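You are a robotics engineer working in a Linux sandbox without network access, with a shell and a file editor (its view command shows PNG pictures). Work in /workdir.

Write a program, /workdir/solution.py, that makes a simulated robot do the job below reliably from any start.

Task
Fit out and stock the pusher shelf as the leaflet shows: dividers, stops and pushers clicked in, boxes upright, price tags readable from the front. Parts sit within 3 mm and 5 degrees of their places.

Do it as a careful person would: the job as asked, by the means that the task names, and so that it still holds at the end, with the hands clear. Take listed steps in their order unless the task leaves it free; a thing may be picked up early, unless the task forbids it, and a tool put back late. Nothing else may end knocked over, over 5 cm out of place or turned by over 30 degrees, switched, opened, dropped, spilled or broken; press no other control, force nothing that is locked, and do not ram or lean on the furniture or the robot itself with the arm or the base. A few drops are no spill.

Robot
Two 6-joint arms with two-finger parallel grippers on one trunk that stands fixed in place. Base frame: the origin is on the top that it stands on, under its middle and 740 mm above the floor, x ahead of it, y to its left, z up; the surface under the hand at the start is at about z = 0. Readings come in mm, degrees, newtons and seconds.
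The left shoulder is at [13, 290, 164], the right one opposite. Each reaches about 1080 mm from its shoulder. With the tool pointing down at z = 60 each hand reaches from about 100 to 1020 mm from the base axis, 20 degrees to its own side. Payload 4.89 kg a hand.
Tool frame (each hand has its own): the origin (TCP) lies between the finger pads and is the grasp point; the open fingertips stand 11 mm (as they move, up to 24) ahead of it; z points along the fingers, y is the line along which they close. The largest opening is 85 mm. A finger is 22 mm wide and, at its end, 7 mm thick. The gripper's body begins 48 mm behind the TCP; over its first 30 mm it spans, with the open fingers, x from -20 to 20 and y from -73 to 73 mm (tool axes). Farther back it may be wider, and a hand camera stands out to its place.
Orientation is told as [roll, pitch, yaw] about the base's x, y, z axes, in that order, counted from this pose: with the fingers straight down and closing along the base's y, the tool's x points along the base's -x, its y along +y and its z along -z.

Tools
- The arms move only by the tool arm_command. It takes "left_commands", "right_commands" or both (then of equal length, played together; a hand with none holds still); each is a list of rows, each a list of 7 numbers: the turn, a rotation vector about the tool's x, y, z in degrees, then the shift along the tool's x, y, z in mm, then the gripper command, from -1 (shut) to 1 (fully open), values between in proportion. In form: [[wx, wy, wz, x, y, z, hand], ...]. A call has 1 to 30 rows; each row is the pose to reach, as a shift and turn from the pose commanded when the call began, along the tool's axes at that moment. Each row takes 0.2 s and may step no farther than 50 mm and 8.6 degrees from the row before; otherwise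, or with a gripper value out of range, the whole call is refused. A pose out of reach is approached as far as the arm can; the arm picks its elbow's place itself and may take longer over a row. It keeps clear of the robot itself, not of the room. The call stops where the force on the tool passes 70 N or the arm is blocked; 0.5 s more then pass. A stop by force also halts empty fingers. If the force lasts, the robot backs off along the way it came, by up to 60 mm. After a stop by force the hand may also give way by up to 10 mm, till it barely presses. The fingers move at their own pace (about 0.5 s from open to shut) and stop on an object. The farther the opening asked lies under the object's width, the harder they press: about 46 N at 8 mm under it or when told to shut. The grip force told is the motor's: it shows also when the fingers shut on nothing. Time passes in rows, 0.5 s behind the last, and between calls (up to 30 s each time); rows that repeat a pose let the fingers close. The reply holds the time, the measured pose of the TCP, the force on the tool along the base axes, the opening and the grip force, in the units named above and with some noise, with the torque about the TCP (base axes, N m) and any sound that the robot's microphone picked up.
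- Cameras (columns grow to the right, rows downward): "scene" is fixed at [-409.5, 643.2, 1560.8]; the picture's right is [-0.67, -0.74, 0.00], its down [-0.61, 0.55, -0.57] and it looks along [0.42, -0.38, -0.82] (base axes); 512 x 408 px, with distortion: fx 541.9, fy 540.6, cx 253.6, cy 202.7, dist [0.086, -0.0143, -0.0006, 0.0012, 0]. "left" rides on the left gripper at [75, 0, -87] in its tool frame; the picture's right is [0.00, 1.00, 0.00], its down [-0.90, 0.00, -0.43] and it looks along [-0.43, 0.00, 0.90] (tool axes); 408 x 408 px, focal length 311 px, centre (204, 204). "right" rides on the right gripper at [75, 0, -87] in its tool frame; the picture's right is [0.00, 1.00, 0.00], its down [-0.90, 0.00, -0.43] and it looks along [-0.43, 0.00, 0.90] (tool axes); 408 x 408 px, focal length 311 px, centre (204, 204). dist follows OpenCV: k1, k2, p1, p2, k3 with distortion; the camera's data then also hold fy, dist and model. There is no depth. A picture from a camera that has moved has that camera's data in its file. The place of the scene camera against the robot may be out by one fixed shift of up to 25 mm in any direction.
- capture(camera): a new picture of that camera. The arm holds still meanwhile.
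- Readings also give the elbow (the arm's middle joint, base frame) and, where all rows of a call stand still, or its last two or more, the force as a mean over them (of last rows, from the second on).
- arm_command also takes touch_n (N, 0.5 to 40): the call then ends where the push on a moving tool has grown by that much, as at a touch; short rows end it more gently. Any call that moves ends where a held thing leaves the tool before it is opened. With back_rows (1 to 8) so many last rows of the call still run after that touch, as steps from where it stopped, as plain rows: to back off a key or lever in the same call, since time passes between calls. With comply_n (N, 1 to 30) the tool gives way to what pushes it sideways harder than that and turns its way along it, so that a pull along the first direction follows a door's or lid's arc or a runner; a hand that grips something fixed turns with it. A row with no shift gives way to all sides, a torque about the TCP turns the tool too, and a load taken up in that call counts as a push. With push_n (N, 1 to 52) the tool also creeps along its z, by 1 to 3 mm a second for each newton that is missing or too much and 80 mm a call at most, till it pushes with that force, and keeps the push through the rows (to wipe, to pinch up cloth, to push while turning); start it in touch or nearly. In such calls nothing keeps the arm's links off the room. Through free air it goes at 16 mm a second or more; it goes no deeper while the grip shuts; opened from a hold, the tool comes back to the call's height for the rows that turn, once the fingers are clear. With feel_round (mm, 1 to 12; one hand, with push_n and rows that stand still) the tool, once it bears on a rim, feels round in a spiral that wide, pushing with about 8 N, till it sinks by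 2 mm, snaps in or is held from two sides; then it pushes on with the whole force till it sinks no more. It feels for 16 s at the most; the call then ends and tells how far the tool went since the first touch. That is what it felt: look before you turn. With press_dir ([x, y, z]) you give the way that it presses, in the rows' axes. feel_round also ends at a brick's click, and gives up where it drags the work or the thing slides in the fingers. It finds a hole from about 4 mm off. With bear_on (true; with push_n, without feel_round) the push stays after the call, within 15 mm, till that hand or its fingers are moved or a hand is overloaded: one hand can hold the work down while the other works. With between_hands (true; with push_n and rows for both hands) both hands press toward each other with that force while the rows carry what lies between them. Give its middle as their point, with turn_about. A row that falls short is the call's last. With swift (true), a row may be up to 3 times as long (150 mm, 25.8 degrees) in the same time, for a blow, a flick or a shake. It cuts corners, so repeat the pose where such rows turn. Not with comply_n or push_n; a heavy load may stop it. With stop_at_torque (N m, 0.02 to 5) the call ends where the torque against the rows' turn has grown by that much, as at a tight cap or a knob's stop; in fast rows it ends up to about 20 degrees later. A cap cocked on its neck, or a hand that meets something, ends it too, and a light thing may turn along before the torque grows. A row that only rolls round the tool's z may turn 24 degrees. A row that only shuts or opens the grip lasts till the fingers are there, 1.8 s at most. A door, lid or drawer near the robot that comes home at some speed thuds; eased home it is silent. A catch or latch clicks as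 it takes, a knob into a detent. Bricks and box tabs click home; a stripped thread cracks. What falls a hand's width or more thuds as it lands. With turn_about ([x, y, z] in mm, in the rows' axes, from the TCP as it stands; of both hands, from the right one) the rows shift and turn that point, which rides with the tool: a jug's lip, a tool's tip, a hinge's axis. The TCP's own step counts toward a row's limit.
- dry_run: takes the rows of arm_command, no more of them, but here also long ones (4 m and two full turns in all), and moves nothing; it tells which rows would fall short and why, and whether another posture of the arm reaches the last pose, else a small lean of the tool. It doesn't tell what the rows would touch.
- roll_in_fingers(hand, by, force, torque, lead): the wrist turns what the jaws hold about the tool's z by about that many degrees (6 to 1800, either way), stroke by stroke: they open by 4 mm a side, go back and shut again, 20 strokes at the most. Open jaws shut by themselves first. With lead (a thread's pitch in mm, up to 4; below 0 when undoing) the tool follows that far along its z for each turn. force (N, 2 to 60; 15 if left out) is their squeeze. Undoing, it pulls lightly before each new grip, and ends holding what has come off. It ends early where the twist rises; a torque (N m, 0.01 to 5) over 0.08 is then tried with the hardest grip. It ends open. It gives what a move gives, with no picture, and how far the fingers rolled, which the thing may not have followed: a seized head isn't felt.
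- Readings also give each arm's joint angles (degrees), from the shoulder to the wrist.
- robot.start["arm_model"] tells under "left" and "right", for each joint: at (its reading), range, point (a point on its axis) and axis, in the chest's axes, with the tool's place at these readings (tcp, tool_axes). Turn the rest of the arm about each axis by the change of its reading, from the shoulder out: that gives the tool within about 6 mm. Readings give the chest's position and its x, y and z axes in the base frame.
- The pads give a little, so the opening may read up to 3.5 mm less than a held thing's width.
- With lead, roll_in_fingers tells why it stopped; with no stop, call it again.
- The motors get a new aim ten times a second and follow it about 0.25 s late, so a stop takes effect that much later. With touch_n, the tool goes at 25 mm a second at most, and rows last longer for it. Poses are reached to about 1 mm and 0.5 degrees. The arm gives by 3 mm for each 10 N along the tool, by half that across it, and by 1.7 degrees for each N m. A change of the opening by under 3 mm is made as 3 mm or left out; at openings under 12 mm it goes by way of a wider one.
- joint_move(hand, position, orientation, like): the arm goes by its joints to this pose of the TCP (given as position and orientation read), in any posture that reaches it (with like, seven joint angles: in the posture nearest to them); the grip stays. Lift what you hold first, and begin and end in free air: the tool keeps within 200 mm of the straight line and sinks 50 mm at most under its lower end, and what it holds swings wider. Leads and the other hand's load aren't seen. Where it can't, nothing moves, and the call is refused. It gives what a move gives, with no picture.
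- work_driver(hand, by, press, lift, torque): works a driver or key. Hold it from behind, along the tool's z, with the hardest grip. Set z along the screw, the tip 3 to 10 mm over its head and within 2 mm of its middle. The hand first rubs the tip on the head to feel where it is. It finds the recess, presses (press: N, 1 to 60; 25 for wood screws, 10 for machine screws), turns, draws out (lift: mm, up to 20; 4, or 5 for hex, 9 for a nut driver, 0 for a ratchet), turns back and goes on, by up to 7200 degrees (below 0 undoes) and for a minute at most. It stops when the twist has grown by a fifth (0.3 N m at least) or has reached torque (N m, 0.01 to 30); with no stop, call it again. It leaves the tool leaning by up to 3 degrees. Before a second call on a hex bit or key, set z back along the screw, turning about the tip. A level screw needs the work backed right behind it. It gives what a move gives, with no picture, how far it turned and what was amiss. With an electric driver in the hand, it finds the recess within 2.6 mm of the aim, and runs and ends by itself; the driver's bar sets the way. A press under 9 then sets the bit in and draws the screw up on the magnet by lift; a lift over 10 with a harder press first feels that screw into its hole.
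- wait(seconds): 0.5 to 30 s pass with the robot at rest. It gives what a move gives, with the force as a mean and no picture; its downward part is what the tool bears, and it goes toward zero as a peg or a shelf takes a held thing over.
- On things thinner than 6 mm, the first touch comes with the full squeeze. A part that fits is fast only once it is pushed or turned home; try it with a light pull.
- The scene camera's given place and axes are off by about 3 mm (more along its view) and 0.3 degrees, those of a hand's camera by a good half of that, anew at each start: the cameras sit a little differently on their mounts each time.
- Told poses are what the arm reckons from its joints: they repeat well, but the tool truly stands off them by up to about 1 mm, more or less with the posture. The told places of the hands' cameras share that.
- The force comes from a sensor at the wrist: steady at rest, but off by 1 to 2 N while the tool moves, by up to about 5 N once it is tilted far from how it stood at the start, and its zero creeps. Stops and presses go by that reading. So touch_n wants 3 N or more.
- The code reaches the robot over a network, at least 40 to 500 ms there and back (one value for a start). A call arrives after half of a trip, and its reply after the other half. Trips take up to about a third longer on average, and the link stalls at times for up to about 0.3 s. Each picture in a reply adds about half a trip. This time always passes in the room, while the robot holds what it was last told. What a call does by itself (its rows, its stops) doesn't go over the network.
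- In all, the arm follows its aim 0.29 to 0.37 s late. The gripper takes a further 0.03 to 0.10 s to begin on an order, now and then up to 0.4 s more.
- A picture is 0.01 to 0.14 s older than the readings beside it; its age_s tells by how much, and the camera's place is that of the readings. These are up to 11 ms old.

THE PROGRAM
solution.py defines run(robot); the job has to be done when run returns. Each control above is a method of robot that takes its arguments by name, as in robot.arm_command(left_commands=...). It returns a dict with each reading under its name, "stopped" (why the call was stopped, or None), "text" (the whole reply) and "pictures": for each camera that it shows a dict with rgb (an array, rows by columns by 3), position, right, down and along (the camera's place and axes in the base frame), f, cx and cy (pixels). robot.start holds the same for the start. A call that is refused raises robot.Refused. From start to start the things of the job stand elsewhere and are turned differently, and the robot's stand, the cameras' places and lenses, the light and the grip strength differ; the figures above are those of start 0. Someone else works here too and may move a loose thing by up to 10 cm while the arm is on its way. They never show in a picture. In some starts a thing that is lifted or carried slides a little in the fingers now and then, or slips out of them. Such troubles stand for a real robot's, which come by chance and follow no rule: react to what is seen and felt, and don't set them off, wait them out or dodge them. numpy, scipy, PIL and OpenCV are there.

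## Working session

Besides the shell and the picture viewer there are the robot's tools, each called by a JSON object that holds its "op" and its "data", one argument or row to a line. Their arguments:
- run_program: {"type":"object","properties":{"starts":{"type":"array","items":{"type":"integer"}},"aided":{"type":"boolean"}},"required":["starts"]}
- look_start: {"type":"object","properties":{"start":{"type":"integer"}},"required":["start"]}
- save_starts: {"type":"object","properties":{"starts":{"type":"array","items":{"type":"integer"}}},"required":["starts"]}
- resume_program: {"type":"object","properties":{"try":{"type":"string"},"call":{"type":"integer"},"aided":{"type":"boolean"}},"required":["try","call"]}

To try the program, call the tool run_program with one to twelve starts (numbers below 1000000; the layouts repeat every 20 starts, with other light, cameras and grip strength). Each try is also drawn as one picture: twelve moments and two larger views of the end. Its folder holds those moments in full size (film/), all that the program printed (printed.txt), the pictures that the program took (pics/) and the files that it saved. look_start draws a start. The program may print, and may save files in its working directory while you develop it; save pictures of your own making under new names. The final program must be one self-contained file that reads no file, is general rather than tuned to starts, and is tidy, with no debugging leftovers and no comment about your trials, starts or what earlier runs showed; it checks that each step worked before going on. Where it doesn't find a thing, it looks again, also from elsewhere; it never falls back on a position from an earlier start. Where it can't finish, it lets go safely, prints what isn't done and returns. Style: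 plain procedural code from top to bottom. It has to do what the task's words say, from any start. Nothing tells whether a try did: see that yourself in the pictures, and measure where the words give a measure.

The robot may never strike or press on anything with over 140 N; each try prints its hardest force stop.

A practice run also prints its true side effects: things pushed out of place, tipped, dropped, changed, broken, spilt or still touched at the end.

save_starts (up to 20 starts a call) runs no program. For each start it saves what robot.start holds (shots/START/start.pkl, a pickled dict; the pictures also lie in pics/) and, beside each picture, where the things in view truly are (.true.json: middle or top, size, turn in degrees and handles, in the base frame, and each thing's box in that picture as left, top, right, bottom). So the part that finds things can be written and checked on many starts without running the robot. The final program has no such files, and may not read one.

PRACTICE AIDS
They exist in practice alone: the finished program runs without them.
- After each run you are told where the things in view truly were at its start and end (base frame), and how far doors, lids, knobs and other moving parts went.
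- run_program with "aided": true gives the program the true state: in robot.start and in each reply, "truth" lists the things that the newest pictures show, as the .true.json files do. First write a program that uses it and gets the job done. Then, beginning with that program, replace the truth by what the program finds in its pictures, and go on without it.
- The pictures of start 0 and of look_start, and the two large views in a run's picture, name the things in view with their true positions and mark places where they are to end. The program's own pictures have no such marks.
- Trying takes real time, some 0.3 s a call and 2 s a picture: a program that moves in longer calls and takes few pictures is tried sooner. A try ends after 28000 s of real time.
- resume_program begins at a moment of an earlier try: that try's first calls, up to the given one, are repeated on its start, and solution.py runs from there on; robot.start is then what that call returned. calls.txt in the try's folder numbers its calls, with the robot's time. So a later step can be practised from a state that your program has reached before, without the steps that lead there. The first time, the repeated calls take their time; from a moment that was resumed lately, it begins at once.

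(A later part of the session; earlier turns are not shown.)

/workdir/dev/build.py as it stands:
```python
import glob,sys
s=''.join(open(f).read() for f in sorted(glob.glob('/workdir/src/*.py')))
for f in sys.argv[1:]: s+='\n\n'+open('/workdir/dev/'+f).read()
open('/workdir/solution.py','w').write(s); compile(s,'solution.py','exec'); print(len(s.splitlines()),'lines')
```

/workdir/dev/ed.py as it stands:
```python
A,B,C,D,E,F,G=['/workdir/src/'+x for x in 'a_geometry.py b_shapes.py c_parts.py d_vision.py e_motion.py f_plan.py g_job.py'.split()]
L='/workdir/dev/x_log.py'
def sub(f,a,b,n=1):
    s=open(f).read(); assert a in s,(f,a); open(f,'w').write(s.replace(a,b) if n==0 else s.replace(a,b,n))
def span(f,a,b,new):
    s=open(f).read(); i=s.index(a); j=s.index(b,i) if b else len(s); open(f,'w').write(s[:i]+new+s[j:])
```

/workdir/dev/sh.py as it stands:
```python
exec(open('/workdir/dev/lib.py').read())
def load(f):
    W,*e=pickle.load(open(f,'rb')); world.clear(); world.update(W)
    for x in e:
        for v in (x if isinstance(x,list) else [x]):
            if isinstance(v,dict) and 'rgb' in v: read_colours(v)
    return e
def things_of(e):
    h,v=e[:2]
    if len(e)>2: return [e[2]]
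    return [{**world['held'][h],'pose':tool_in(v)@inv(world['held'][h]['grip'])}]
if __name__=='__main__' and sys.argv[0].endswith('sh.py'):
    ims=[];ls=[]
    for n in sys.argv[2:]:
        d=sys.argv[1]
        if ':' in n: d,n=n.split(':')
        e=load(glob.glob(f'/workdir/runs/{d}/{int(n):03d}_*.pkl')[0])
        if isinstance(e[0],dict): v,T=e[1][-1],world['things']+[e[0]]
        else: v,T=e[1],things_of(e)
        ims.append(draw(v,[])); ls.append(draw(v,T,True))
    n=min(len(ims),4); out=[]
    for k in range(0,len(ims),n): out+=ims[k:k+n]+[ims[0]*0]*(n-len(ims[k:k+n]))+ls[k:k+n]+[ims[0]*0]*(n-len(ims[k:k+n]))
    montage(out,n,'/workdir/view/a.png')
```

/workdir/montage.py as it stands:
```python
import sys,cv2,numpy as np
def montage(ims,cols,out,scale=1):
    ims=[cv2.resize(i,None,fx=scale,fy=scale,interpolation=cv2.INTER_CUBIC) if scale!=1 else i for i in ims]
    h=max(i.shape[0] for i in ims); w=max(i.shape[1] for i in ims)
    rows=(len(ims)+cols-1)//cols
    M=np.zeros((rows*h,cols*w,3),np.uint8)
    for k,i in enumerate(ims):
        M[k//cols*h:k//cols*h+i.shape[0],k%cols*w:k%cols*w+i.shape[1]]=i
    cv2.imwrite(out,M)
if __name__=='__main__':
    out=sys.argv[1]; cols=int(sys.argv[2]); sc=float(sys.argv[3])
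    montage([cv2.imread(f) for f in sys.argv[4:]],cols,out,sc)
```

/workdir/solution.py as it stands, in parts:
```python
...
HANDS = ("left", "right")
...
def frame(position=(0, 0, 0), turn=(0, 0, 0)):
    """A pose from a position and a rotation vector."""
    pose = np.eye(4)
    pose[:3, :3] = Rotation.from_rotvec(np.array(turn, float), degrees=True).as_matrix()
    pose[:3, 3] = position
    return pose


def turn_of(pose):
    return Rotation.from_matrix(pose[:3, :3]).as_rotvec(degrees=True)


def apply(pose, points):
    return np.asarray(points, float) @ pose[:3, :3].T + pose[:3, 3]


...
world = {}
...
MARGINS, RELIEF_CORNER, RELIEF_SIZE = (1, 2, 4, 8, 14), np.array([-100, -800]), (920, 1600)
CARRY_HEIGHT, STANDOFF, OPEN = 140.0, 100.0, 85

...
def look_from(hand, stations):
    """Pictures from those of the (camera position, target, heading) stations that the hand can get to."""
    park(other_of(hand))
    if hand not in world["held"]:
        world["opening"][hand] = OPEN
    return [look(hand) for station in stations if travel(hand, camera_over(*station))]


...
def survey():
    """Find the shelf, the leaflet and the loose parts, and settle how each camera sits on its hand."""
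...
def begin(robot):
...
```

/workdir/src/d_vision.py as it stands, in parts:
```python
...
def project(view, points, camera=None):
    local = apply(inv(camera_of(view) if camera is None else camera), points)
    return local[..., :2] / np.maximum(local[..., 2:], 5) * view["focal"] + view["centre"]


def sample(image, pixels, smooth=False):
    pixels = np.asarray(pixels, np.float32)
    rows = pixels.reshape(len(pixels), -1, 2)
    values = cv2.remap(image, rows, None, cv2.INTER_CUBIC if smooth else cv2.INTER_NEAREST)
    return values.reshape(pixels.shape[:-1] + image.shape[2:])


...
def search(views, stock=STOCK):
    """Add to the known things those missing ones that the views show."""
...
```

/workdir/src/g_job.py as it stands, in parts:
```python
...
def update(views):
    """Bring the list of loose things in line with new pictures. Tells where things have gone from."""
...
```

View /workdir/view/leaf2.png

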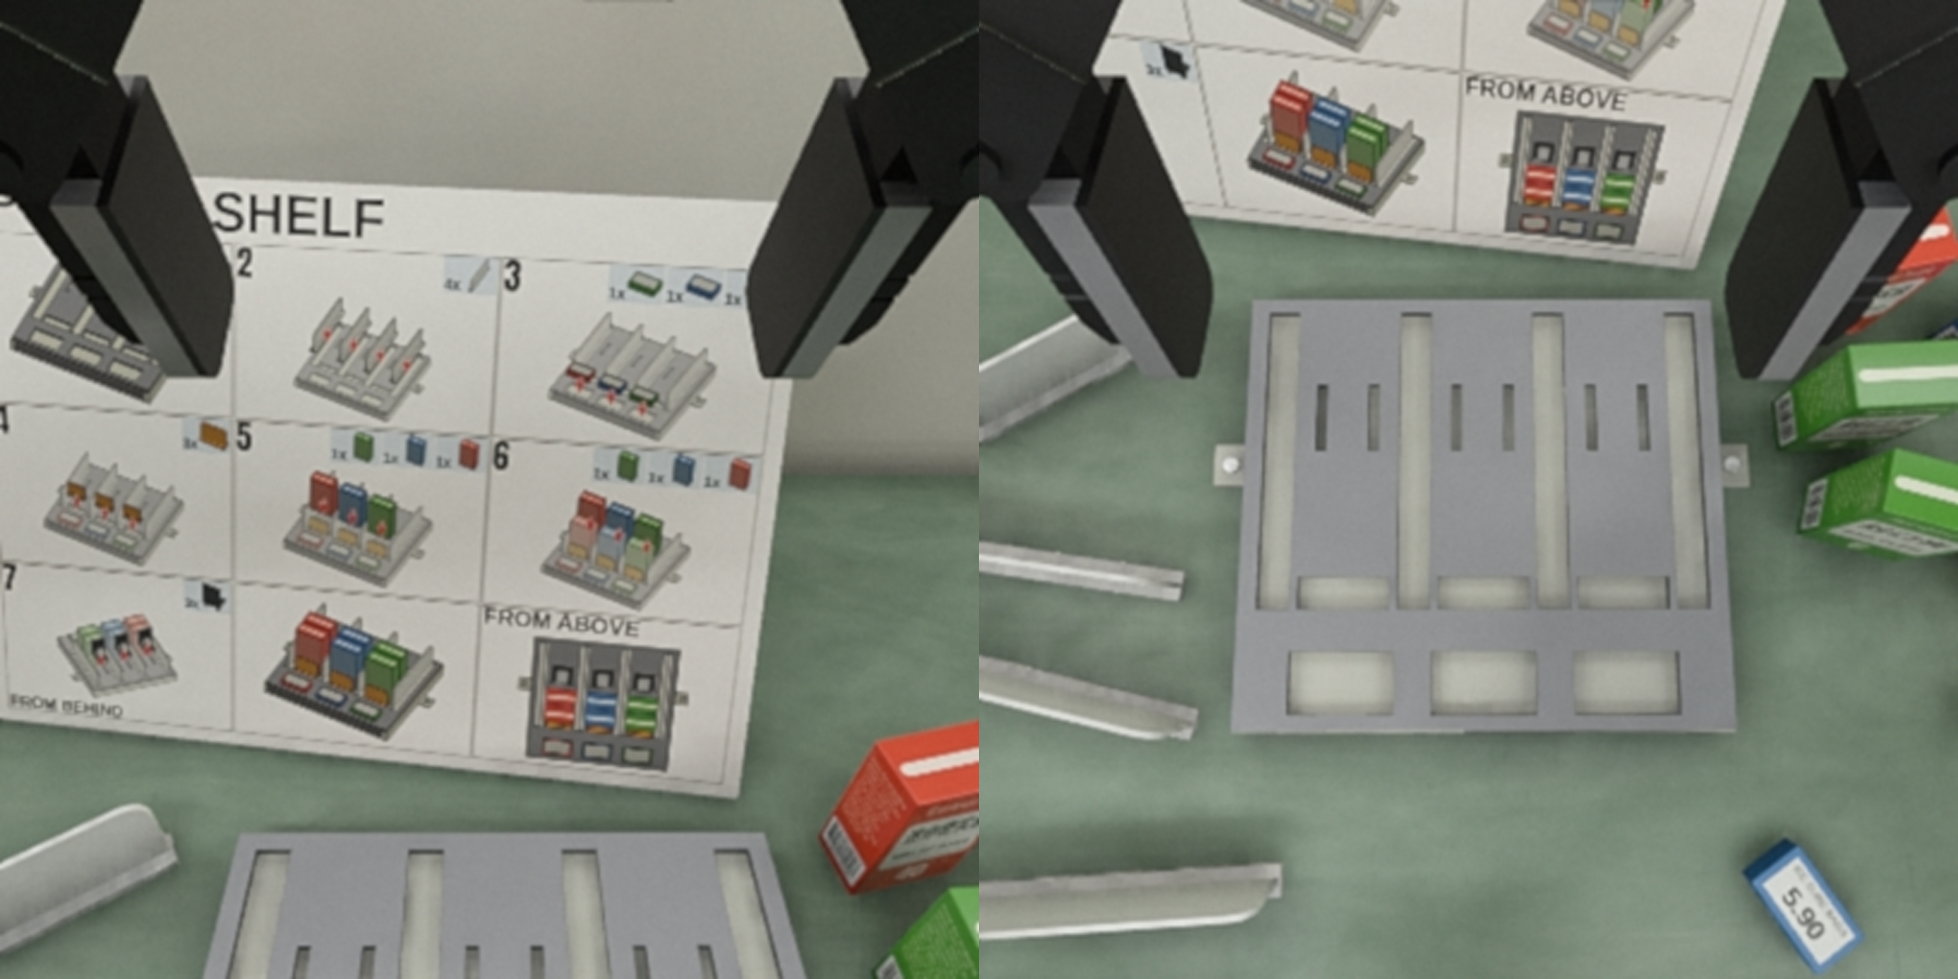

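View /workdir/runs/015_start1/film.png

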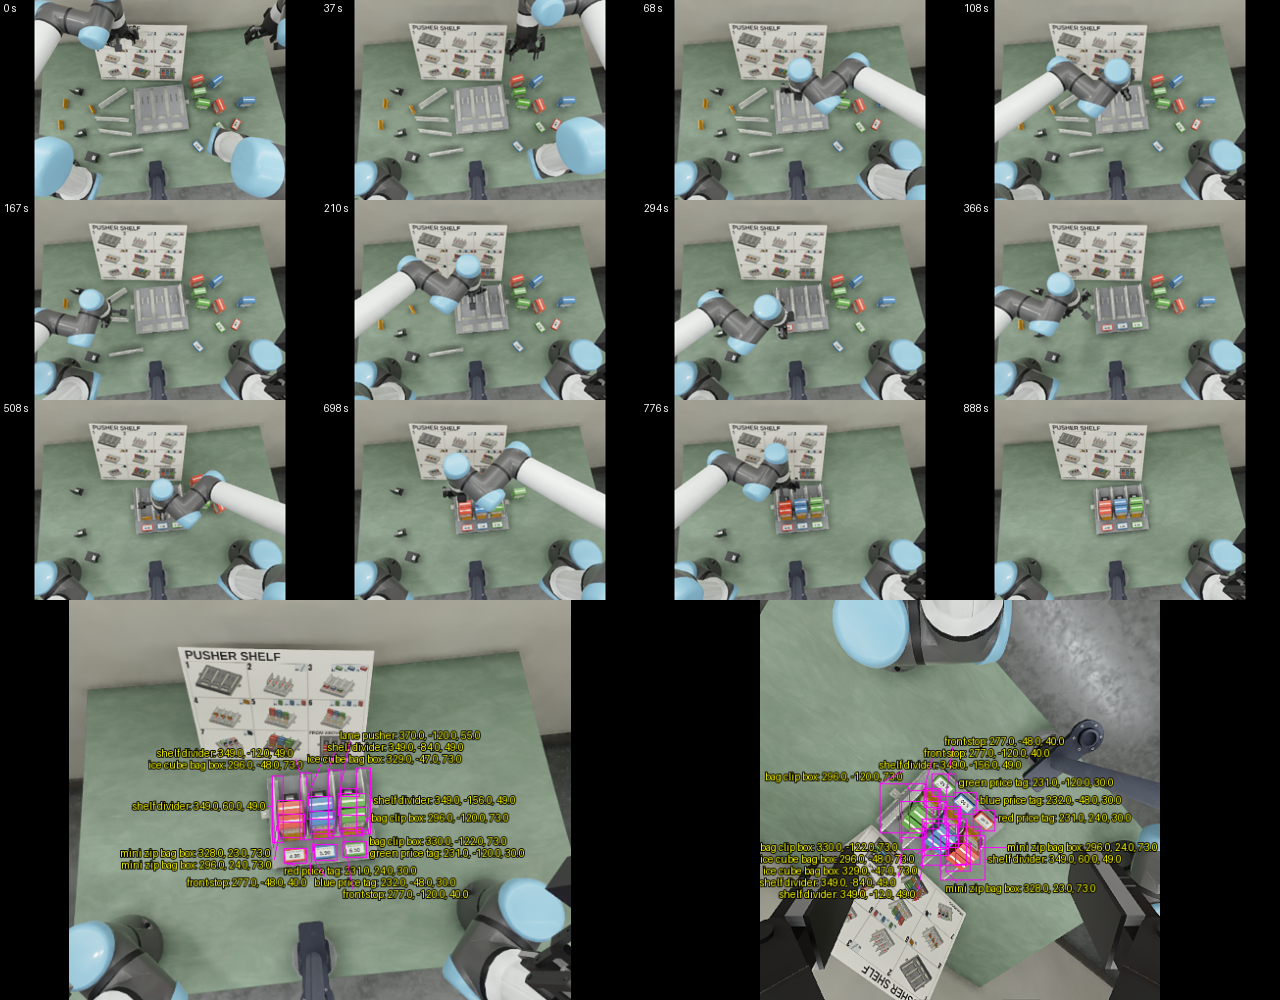

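```bash
cd /workdir; cat > dev/x_leaf.py <<'EOF'
import pickle
def run(robot):
    begin(robot); survey(); L=world['leaflet']; out=[]
    n=np.array([-0.891,0,0.454])
    for hand in HANDS:
      for (y,up) in ((-140,50),(0,50),(0,130),(140,130),(-140,130),(140,50)):
        for d,lean in ((150,25),(170,30),(200,35)):
            t=np.array([-97+up*0.454,y,up*0.891]); way=frame(turn=(0,lean,0))[:3,:3]@n
            v=look_from(hand,[(apply(L,t+way*d),apply(L,t),turn_of(L)[2])])
            if v: out+=v; print(hand,y,up,d); break
      if len(out)>3: break
    pickle.dump(({k:v for k,v in world.items() if k not in('robot','fixtures')},out),open('leaf.pkl','wb'))
EOF
python3 - <<'EOF'
exec(open('/workdir/dev/ed.py').read())
EOF
python3 dev/build.py x_leaf.py; sed -i 's/^CARRY_HEIGHT, STANDOFF, OPEN = 140.0/CARRY_HEIGHT, STANDOFF, OPEN = 140.0/' solution.py
```

```text
1597 lines
```

{"op": "run_program", "data": {
  "starts": [2]
}}

```text
start 2: the program ran to its end; ended at 148 s after 92 calls; force stops 0; side effects: none; picture: runs/020_start2/film.png
truly, at the start (base frame, mm): mini zip bag box middle [296.0, -250.0, 45.0], turned -84.0 degrees; mini zip bag box middle [476.0, -129.0, 45.0], turned -72.0 degrees; red price tag middle [324.0, -392.0, 8.0], turned -66.0 degrees; ice cube bag box middle [166.0, -296.0, 45.0], turned -78.0 degrees; ice cube bag box middle [480.0, -256.0, 45.0], turned -119.0 degrees; blue price tag middle [245.0, -154.0, 8.0], turned 52.0 degrees; bag clip box middle [308.0, -146.0, 45.0], turned -84.0 degrees; bag clip box middle [402.0, -150.0, 45.0], turned -140.0 degrees; green price tag middle [221.0, -226.0, 8.0], turned -84.0 degrees; shelf divider middle [130.0, 252.0, 27.0], turned -13.0 degrees;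 shelf divider middle [276.0, 295.0, 27.0], turned 10.0 degrees; shelf divider middle [337.0, 319.0, 27.0], turned -9.0 degrees; shelf divider middle [404.0, 277.0, 27.0], turned 7.0 degrees; front stop middle [442.0, 475.0, 18.0], turned 7.0 degrees; lane pusher middle [434.0, 396.0, 33.0], turned -92.0 degrees; leaflet middle [630.0, 35.0, 133.0], turned -92.0 degrees
truly, at the end (base frame, mm): mini zip bag box middle [296.0, -250.0, 45.0], turned -84.0 degrees; mini zip bag box middle [476.0, -129.0, 45.0], turned -72.0 degrees; red price tag middle [324.0, -392.0, 8.0], turned -66.0 degrees; ice cube bag box middle [166.0, -296.0, 45.0], turned -78.0 degrees; ice cube bag box middle [480.0, -256.0, 45.0], turned -119.0 degrees; blue price tag middle [245.0, -154.0, 8.0], turned 52.0 degrees; bag clip box middle [308.0, -146.0, 45.0], turned -84.0 degrees; bag clip box middle [402.0, -150.0, 45.0], turned -140.0 degrees; green price tag middle [221.0, -226.0, 8.0], turned -84.0 degrees; shelf divider middle [130.0, 252.0, 27.0], turned -13.0 degrees; shelf divider middle [276.0, 295.0, 27.0], turned 10.0 degrees; shelf divider middle [337.0, 319.0, 27.0], turned -9.0 degrees; shelf divider middle [404.0, 277.0, 27.0], turned 7.0 degrees; front stop middle [330.0, 503.0, 18.0], turned 1.0 degrees; lane pusher middle [277.0, 415.0, 33.0], turned -89.0 degrees; front stop middle [442.0, 475.0, 18.0], turned 7.0 degrees
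left -140 50 170
left 0 50 170
left 0 130 170
left 140 130 170
left -140 130 170
left 140 50 170
```

```bash
cd /workdir; export OMP_NUM_THREADS=1 OPENBLAS_NUM_THREADS=1; cat > dev/t23.py <<'EOF'
exec(open('/workdir/dev/lib.py').read())
W,V=pickle.load(open('runs/020_start2/leaf.pkl','rb')); world.update(W)
def rect(v,yc,uc,hy=60,hu=45,s=8):
    a,u=np.meshgrid(np.arange(yc+hy,yc-hy,-1/s),np.arange(uc+hu,uc-hu,-1/s))
    face=np.dstack([-97+u*0.454,a,u*0.891]); return sample(v['rgb'],project(v,apply(world['leaflet'],face)),True)[...,::-1]
cv2.imwrite('view/a.png',np.hstack([rect(V[0],-138,52,50,48,9),rect(V[1],0,52,50,48,9)]))
cv2.imwrite('view/top.png',rect(V[0],-138,52,50,48,9))
EOF
python3 dev/t23.py
```

```text
(no output)
```

View /workdir/view/a.png

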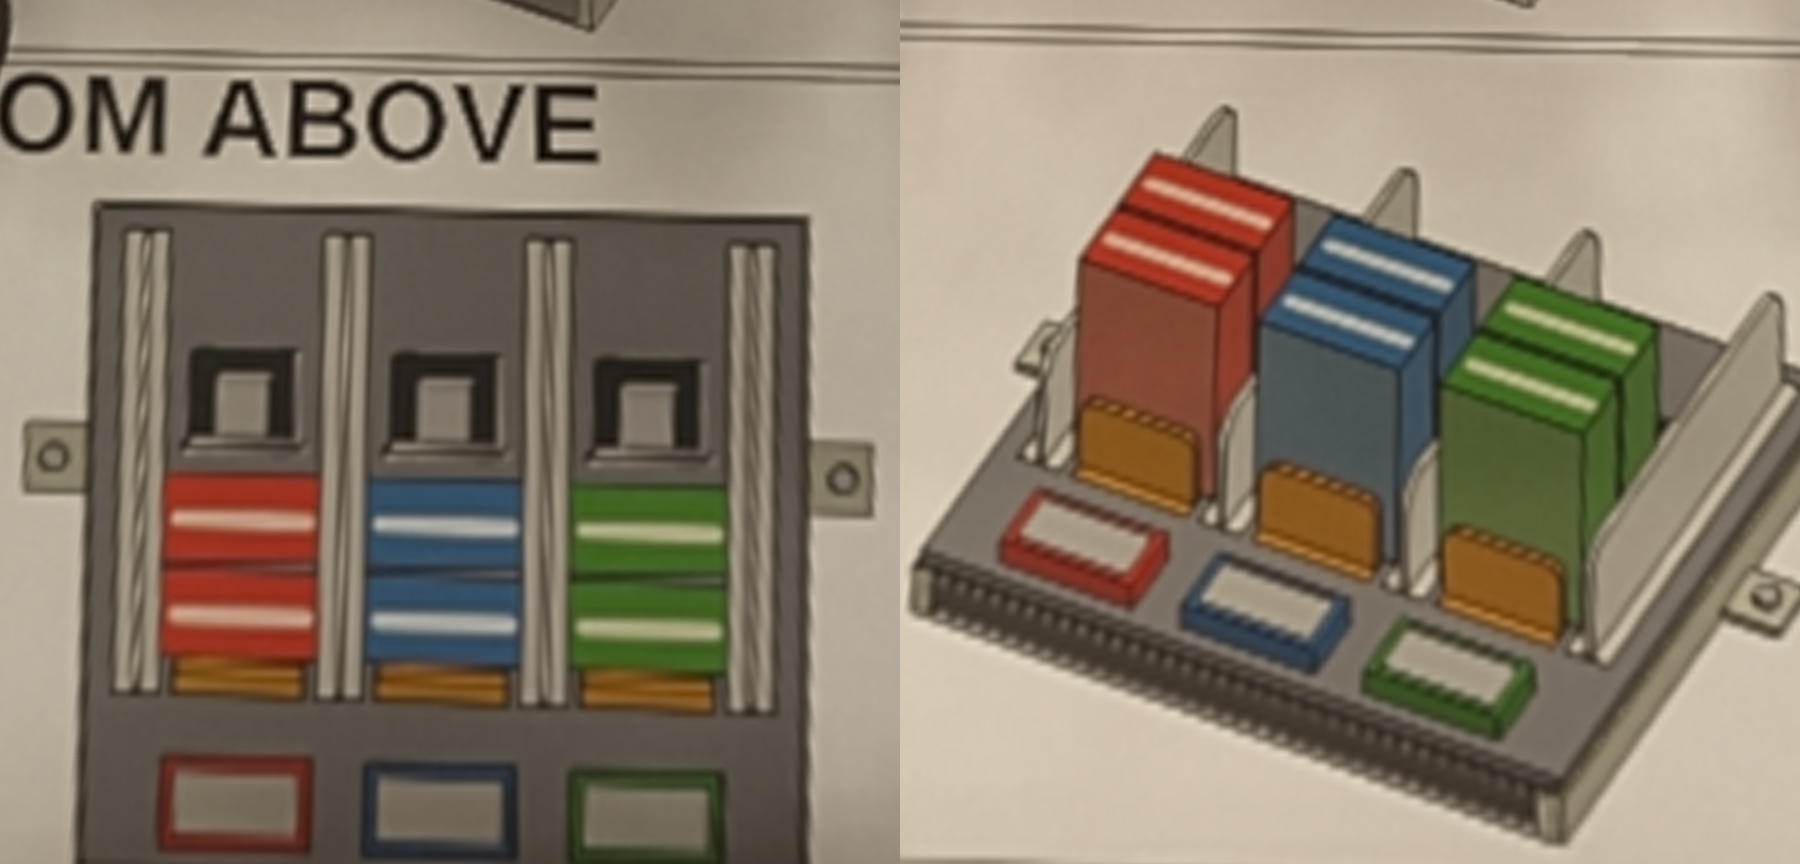

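```bash
cd /workdir; for d in runs/01[45]_start*; do grep -n -B2 'left the tool' $d/moves.txt 2>/dev/null | grep -v capture | grep -v dry_run | sed -E 's/ F \[.*\] o / o /; s/\[[-0-9., ]*\] \{/{/' | cut -c1-150 | sed "s#^#${d:5} #"; done; grep -h 'lane pusher\|thud' runs/015_start0/log.txt | head
```

```text
015_start13 417-417 618.6 right 1 {} -> [360.9, -371.5, 115.4] [0.0, 0.0, 143.0] o 68.0 0.0 None 
015_start13 418-418 621.0 right 4 {'touch_n': 7} -> [361.0, -371.6, 75.6] [0.0, 0.0, 142.5] o 68.0 0.0 None 
015_start13 419:419 622.9 right 1 {} -> [360.9, -371.6, 75.6] [0.0, 0.0, 142.4] o 53.6 0.0 None stopped in row 1 (right hand): the held thing left the tool; the c
015_start5 132-132 190.0 left 1 {} -> [402.2, 251.3, 48.8] [-0.3, -0.2, -78.0] o 2.9 42.5 None 
015_start5 133-133 191.3 left 3 {} -> [401.7, 251.6, 64.6] [-0.3, -0.2, -78.0] o 2.9 42.5 None 
015_start5 134:134 193.1 left 5 {} -> [402.5, 250.8, 188.3] [-0.1, 0.1, -77.5] o 0.0 38.5 thud stopped in row 5 (left hand): the held thing left the tool; the co
015_start5 --
015_start5 193:193 287.4 left 12 {} -> [445.5, 286.7, 183.0] [45.0, 0.0, 179.7] o 0.0 38.2 thud stopped in row 12 (left hand): the held thing left the tool; the 
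015_start5 --
015_start5 467-467 644.8 left 1 {} -> [229.9, 329.1, 31.6] [0.0, 22.4, -75.5] o 38.0 40.2 None 
015_start5 468-468 646.2 left 3 {} -> [229.7, 329.1, 47.1] [0.0, 22.4, -75.5] o 38.0 40.5 None 
015_start5 469:469 647.5 left 5 {} -> [229.9, 328.8, 138.3] [0.1, 22.3, -75.0] o 28.3 0.0 None stopped in row 4 (left hand): the held thing left the tool; the co
015_start5 --
015_start5 1081-1081 1160.3 left 1 {} -> [404.9, 500.7, 39.3] [0.1, -7.5, -179.5] o 17.9 37.5 None 
015_start5 1082-1082 1161.6 left 3 {} -> [404.9, 500.6, 55.2] [0.1, -7.5, -179.5] o 17.9 37.2 None 
015_start5 1083:1083 1163.6 left 5 {} -> [404.7, 500.5, 179.2] [0.0, -7.5, -180.0] o 8.8 0.1 thud stopped in row 5 (left hand): the held thing left the tool; the
      heard thud
```

```bash
cd /workdir; python3 - <<'EOF'
import re,glob
for want in ('tag','box'):
  for d in sorted(glob.glob('/workdir/runs/015_start*')):
    out=[]
    for l in open(d+'/log.txt'):
        m=re.search(r'take \w+>\w+ \w+ (\w+) ',l)
        if m: kind=m[1]
        m=re.search(r'confirm \w+ \[(.*?)\] \[(.*?)\] (\d+) ([\d.]+) (\d+) TRUE \[(.*?)\] yaw (-?\d+)',l)
        if m and kind==want:
            a=m[1].split(); t=[int(float(x)) for x in m[6].split()]
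            out.append(f"#{m[5]} {a[0]},{a[1]},{m[2].split()[2]} s{m[4]} T{t[0]},{t[1]},{int(m[7])}")
    if out: print(want,d[-2:],' | '.join(out))
EOF
export OMP_NUM_THREADS=1; python3 dev/sh.py 015_start3 38 41 44 50
```

```text
tag t0 #17 0.2,0.3,-0. s0.98 T0,1,0 | #20 -0.8,-0.,0.2 s1.0 T0,0,0 | #23 -0.2,-0.,0. s1.0 T0,0,0
tag t1 #16 -0.4,-0.4,-0.1 s0.89 T-1,1,0 | #19 -0.,0.5,0.4 s0.84 T0,1,0 | #22 -0.3,-0.2,0.1 s0.98 T-1,1,0
tag 13 #16 0.1,0.,0.3 s1.0 T1,0,0 | #19 -0.6,0.5,-0.1 s0.98 T0,1,0 | #22 -0.2,0.1,0.1 s0.98 T0,1,0
tag 16 #16 0.2,-0.4,-0.2 s0.97 T0,-1,0 | #19 0.3,-0.2,0.3 s0.95 T0,-1,0 | #22 -0.5,-0.1,-0.3 s1.0 T0,-1,0
tag 19 #20 0.6,0.2,0. s0.94 T0,1,0 | #23 -0.9,-0.5,-0.2 s0.97 T0,0,0 | #26 0.2,-0.2,0.4 s1.0 T1,0,0
tag t3 #16 0.1,-0.3,0.2 s0.9 T0,0,1 | #19 0.,-1.4,-0. s1.0 T1,0,0 | #22 0.7,-1.2,0. s0.97 T0,1,0
tag t5 #19 -0.1,0.,0.5 s1.0 T0,0,1 | #22 -0.1,0.,0.6 s0.97 T0,0,0 | #25 0.3,0.3,0.4 s1.0 T0,0,0
tag t7 #18 0.5,-0.1,0.1 s0.98 T0,0,0 | #21 0.2,-0.2,0.6 s0.98 T0,0,0 | #24 -0.6,0.6,0.1 s1.0 T0,1,0
box t0 #35 0.8,-6.5,-0.3 s0.8 T1,0,1 | #38 -0.7,0.6,-0.1 s0.99 T-1,0,0 | #42 -0.8,0.4,0.2 s0.95 T-1,0,0 | #45 -0.1,0.7,-0.1 s0.67 T0,1,0 | #48 0.4,0.4,-0.2 s0.78 T0,0,0 | #52 3.7,-0.5,-0.9 s0.43 T0,-1,0
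box t1 #34 -0.1,0.5,0.1 s1.0 T0,1,0 | #38 0.7,-0.6,0.2 s0.99 T0,-1,0 | #41 -0.6,-1.2,0.3 s0.98 T0,-1,0 | #44 0.1,-1.6,0.4 s0.45 T1,0,0 | #47 1.7,0.6,0.1 s0.78 T1,0,0 | #50 0.2,-2.3,-0.1 s0.5 T1,-1,0
box 13 #36 -0.3,1.2,0.3 s0.99 T0,1,0 | #39 0.1,0.8,0. s0.99 T0,1,0 | #42 -0.5,1.3,0.2 s1.0 T0,1,0
box 16 #37 -0.3,0.6,-0.3 s0.98 T0,0,0 | #40 0.4,0.2,0.1 s0.99 T1,0,0 | #43 -0.,0.9,-0.1 s1.0 T0,1,0 | #46 -0.9,-1.2,0.2 s0.46 T0,-2,0 | #49 -1.4,-0.5,-0.7 s0.51 T0,0,0 | #52 -1.3,-0.8,0.1 s0.39 T-1,0,0
box 19 #38 0.4,-1.8,0.1 s0.98 T0,-1,1 | #41 -0.8,-0.,0.2 s0.98 T-1,0,0 | #44 -0.7,0.9,-0.3 s1.0 T0,0,0 | #47 0.6,-0.1,-0.4 s0.49 T0,-1,0 | #50 -0.7,0.7,-0.3 s0.5 T0,1,0 | #53 0.2,1.2,-0.1 s0.4 T-1,0,0
box t3 #38 -0.,0.8,-0.1 s0.95 T1,1,0 | #41 0.3,1.3,-0.3 s0.92 T1,1,0 | #44 -0.1,1.2,-0.2 s0.98 T0,1,0 | #47 -0.2,0.,0.5 s0.76 T0,0,0 | #50 0.4,0.9,-0. s0.45 T2,1,0 | #53 -0.1,-0.9,0.1 s0.66 T0,-1,0
box t7 #40 -0.6,0.4,0.3 s0.98 T0,0,0 | #43 0.3,-0.3,0.1 s0.99 T0,0,0 | #46 0.1,0.7,-0.2 s1.0 T1,0,0 | #49 -0.2,-0.,0.1 s0.45 T1,0,0 | #52 -0.3,-0.4,0.1 s0.66 T0,0,0 | #55 0.1,0.1,-0.8 s0.69 T1,1,0
```

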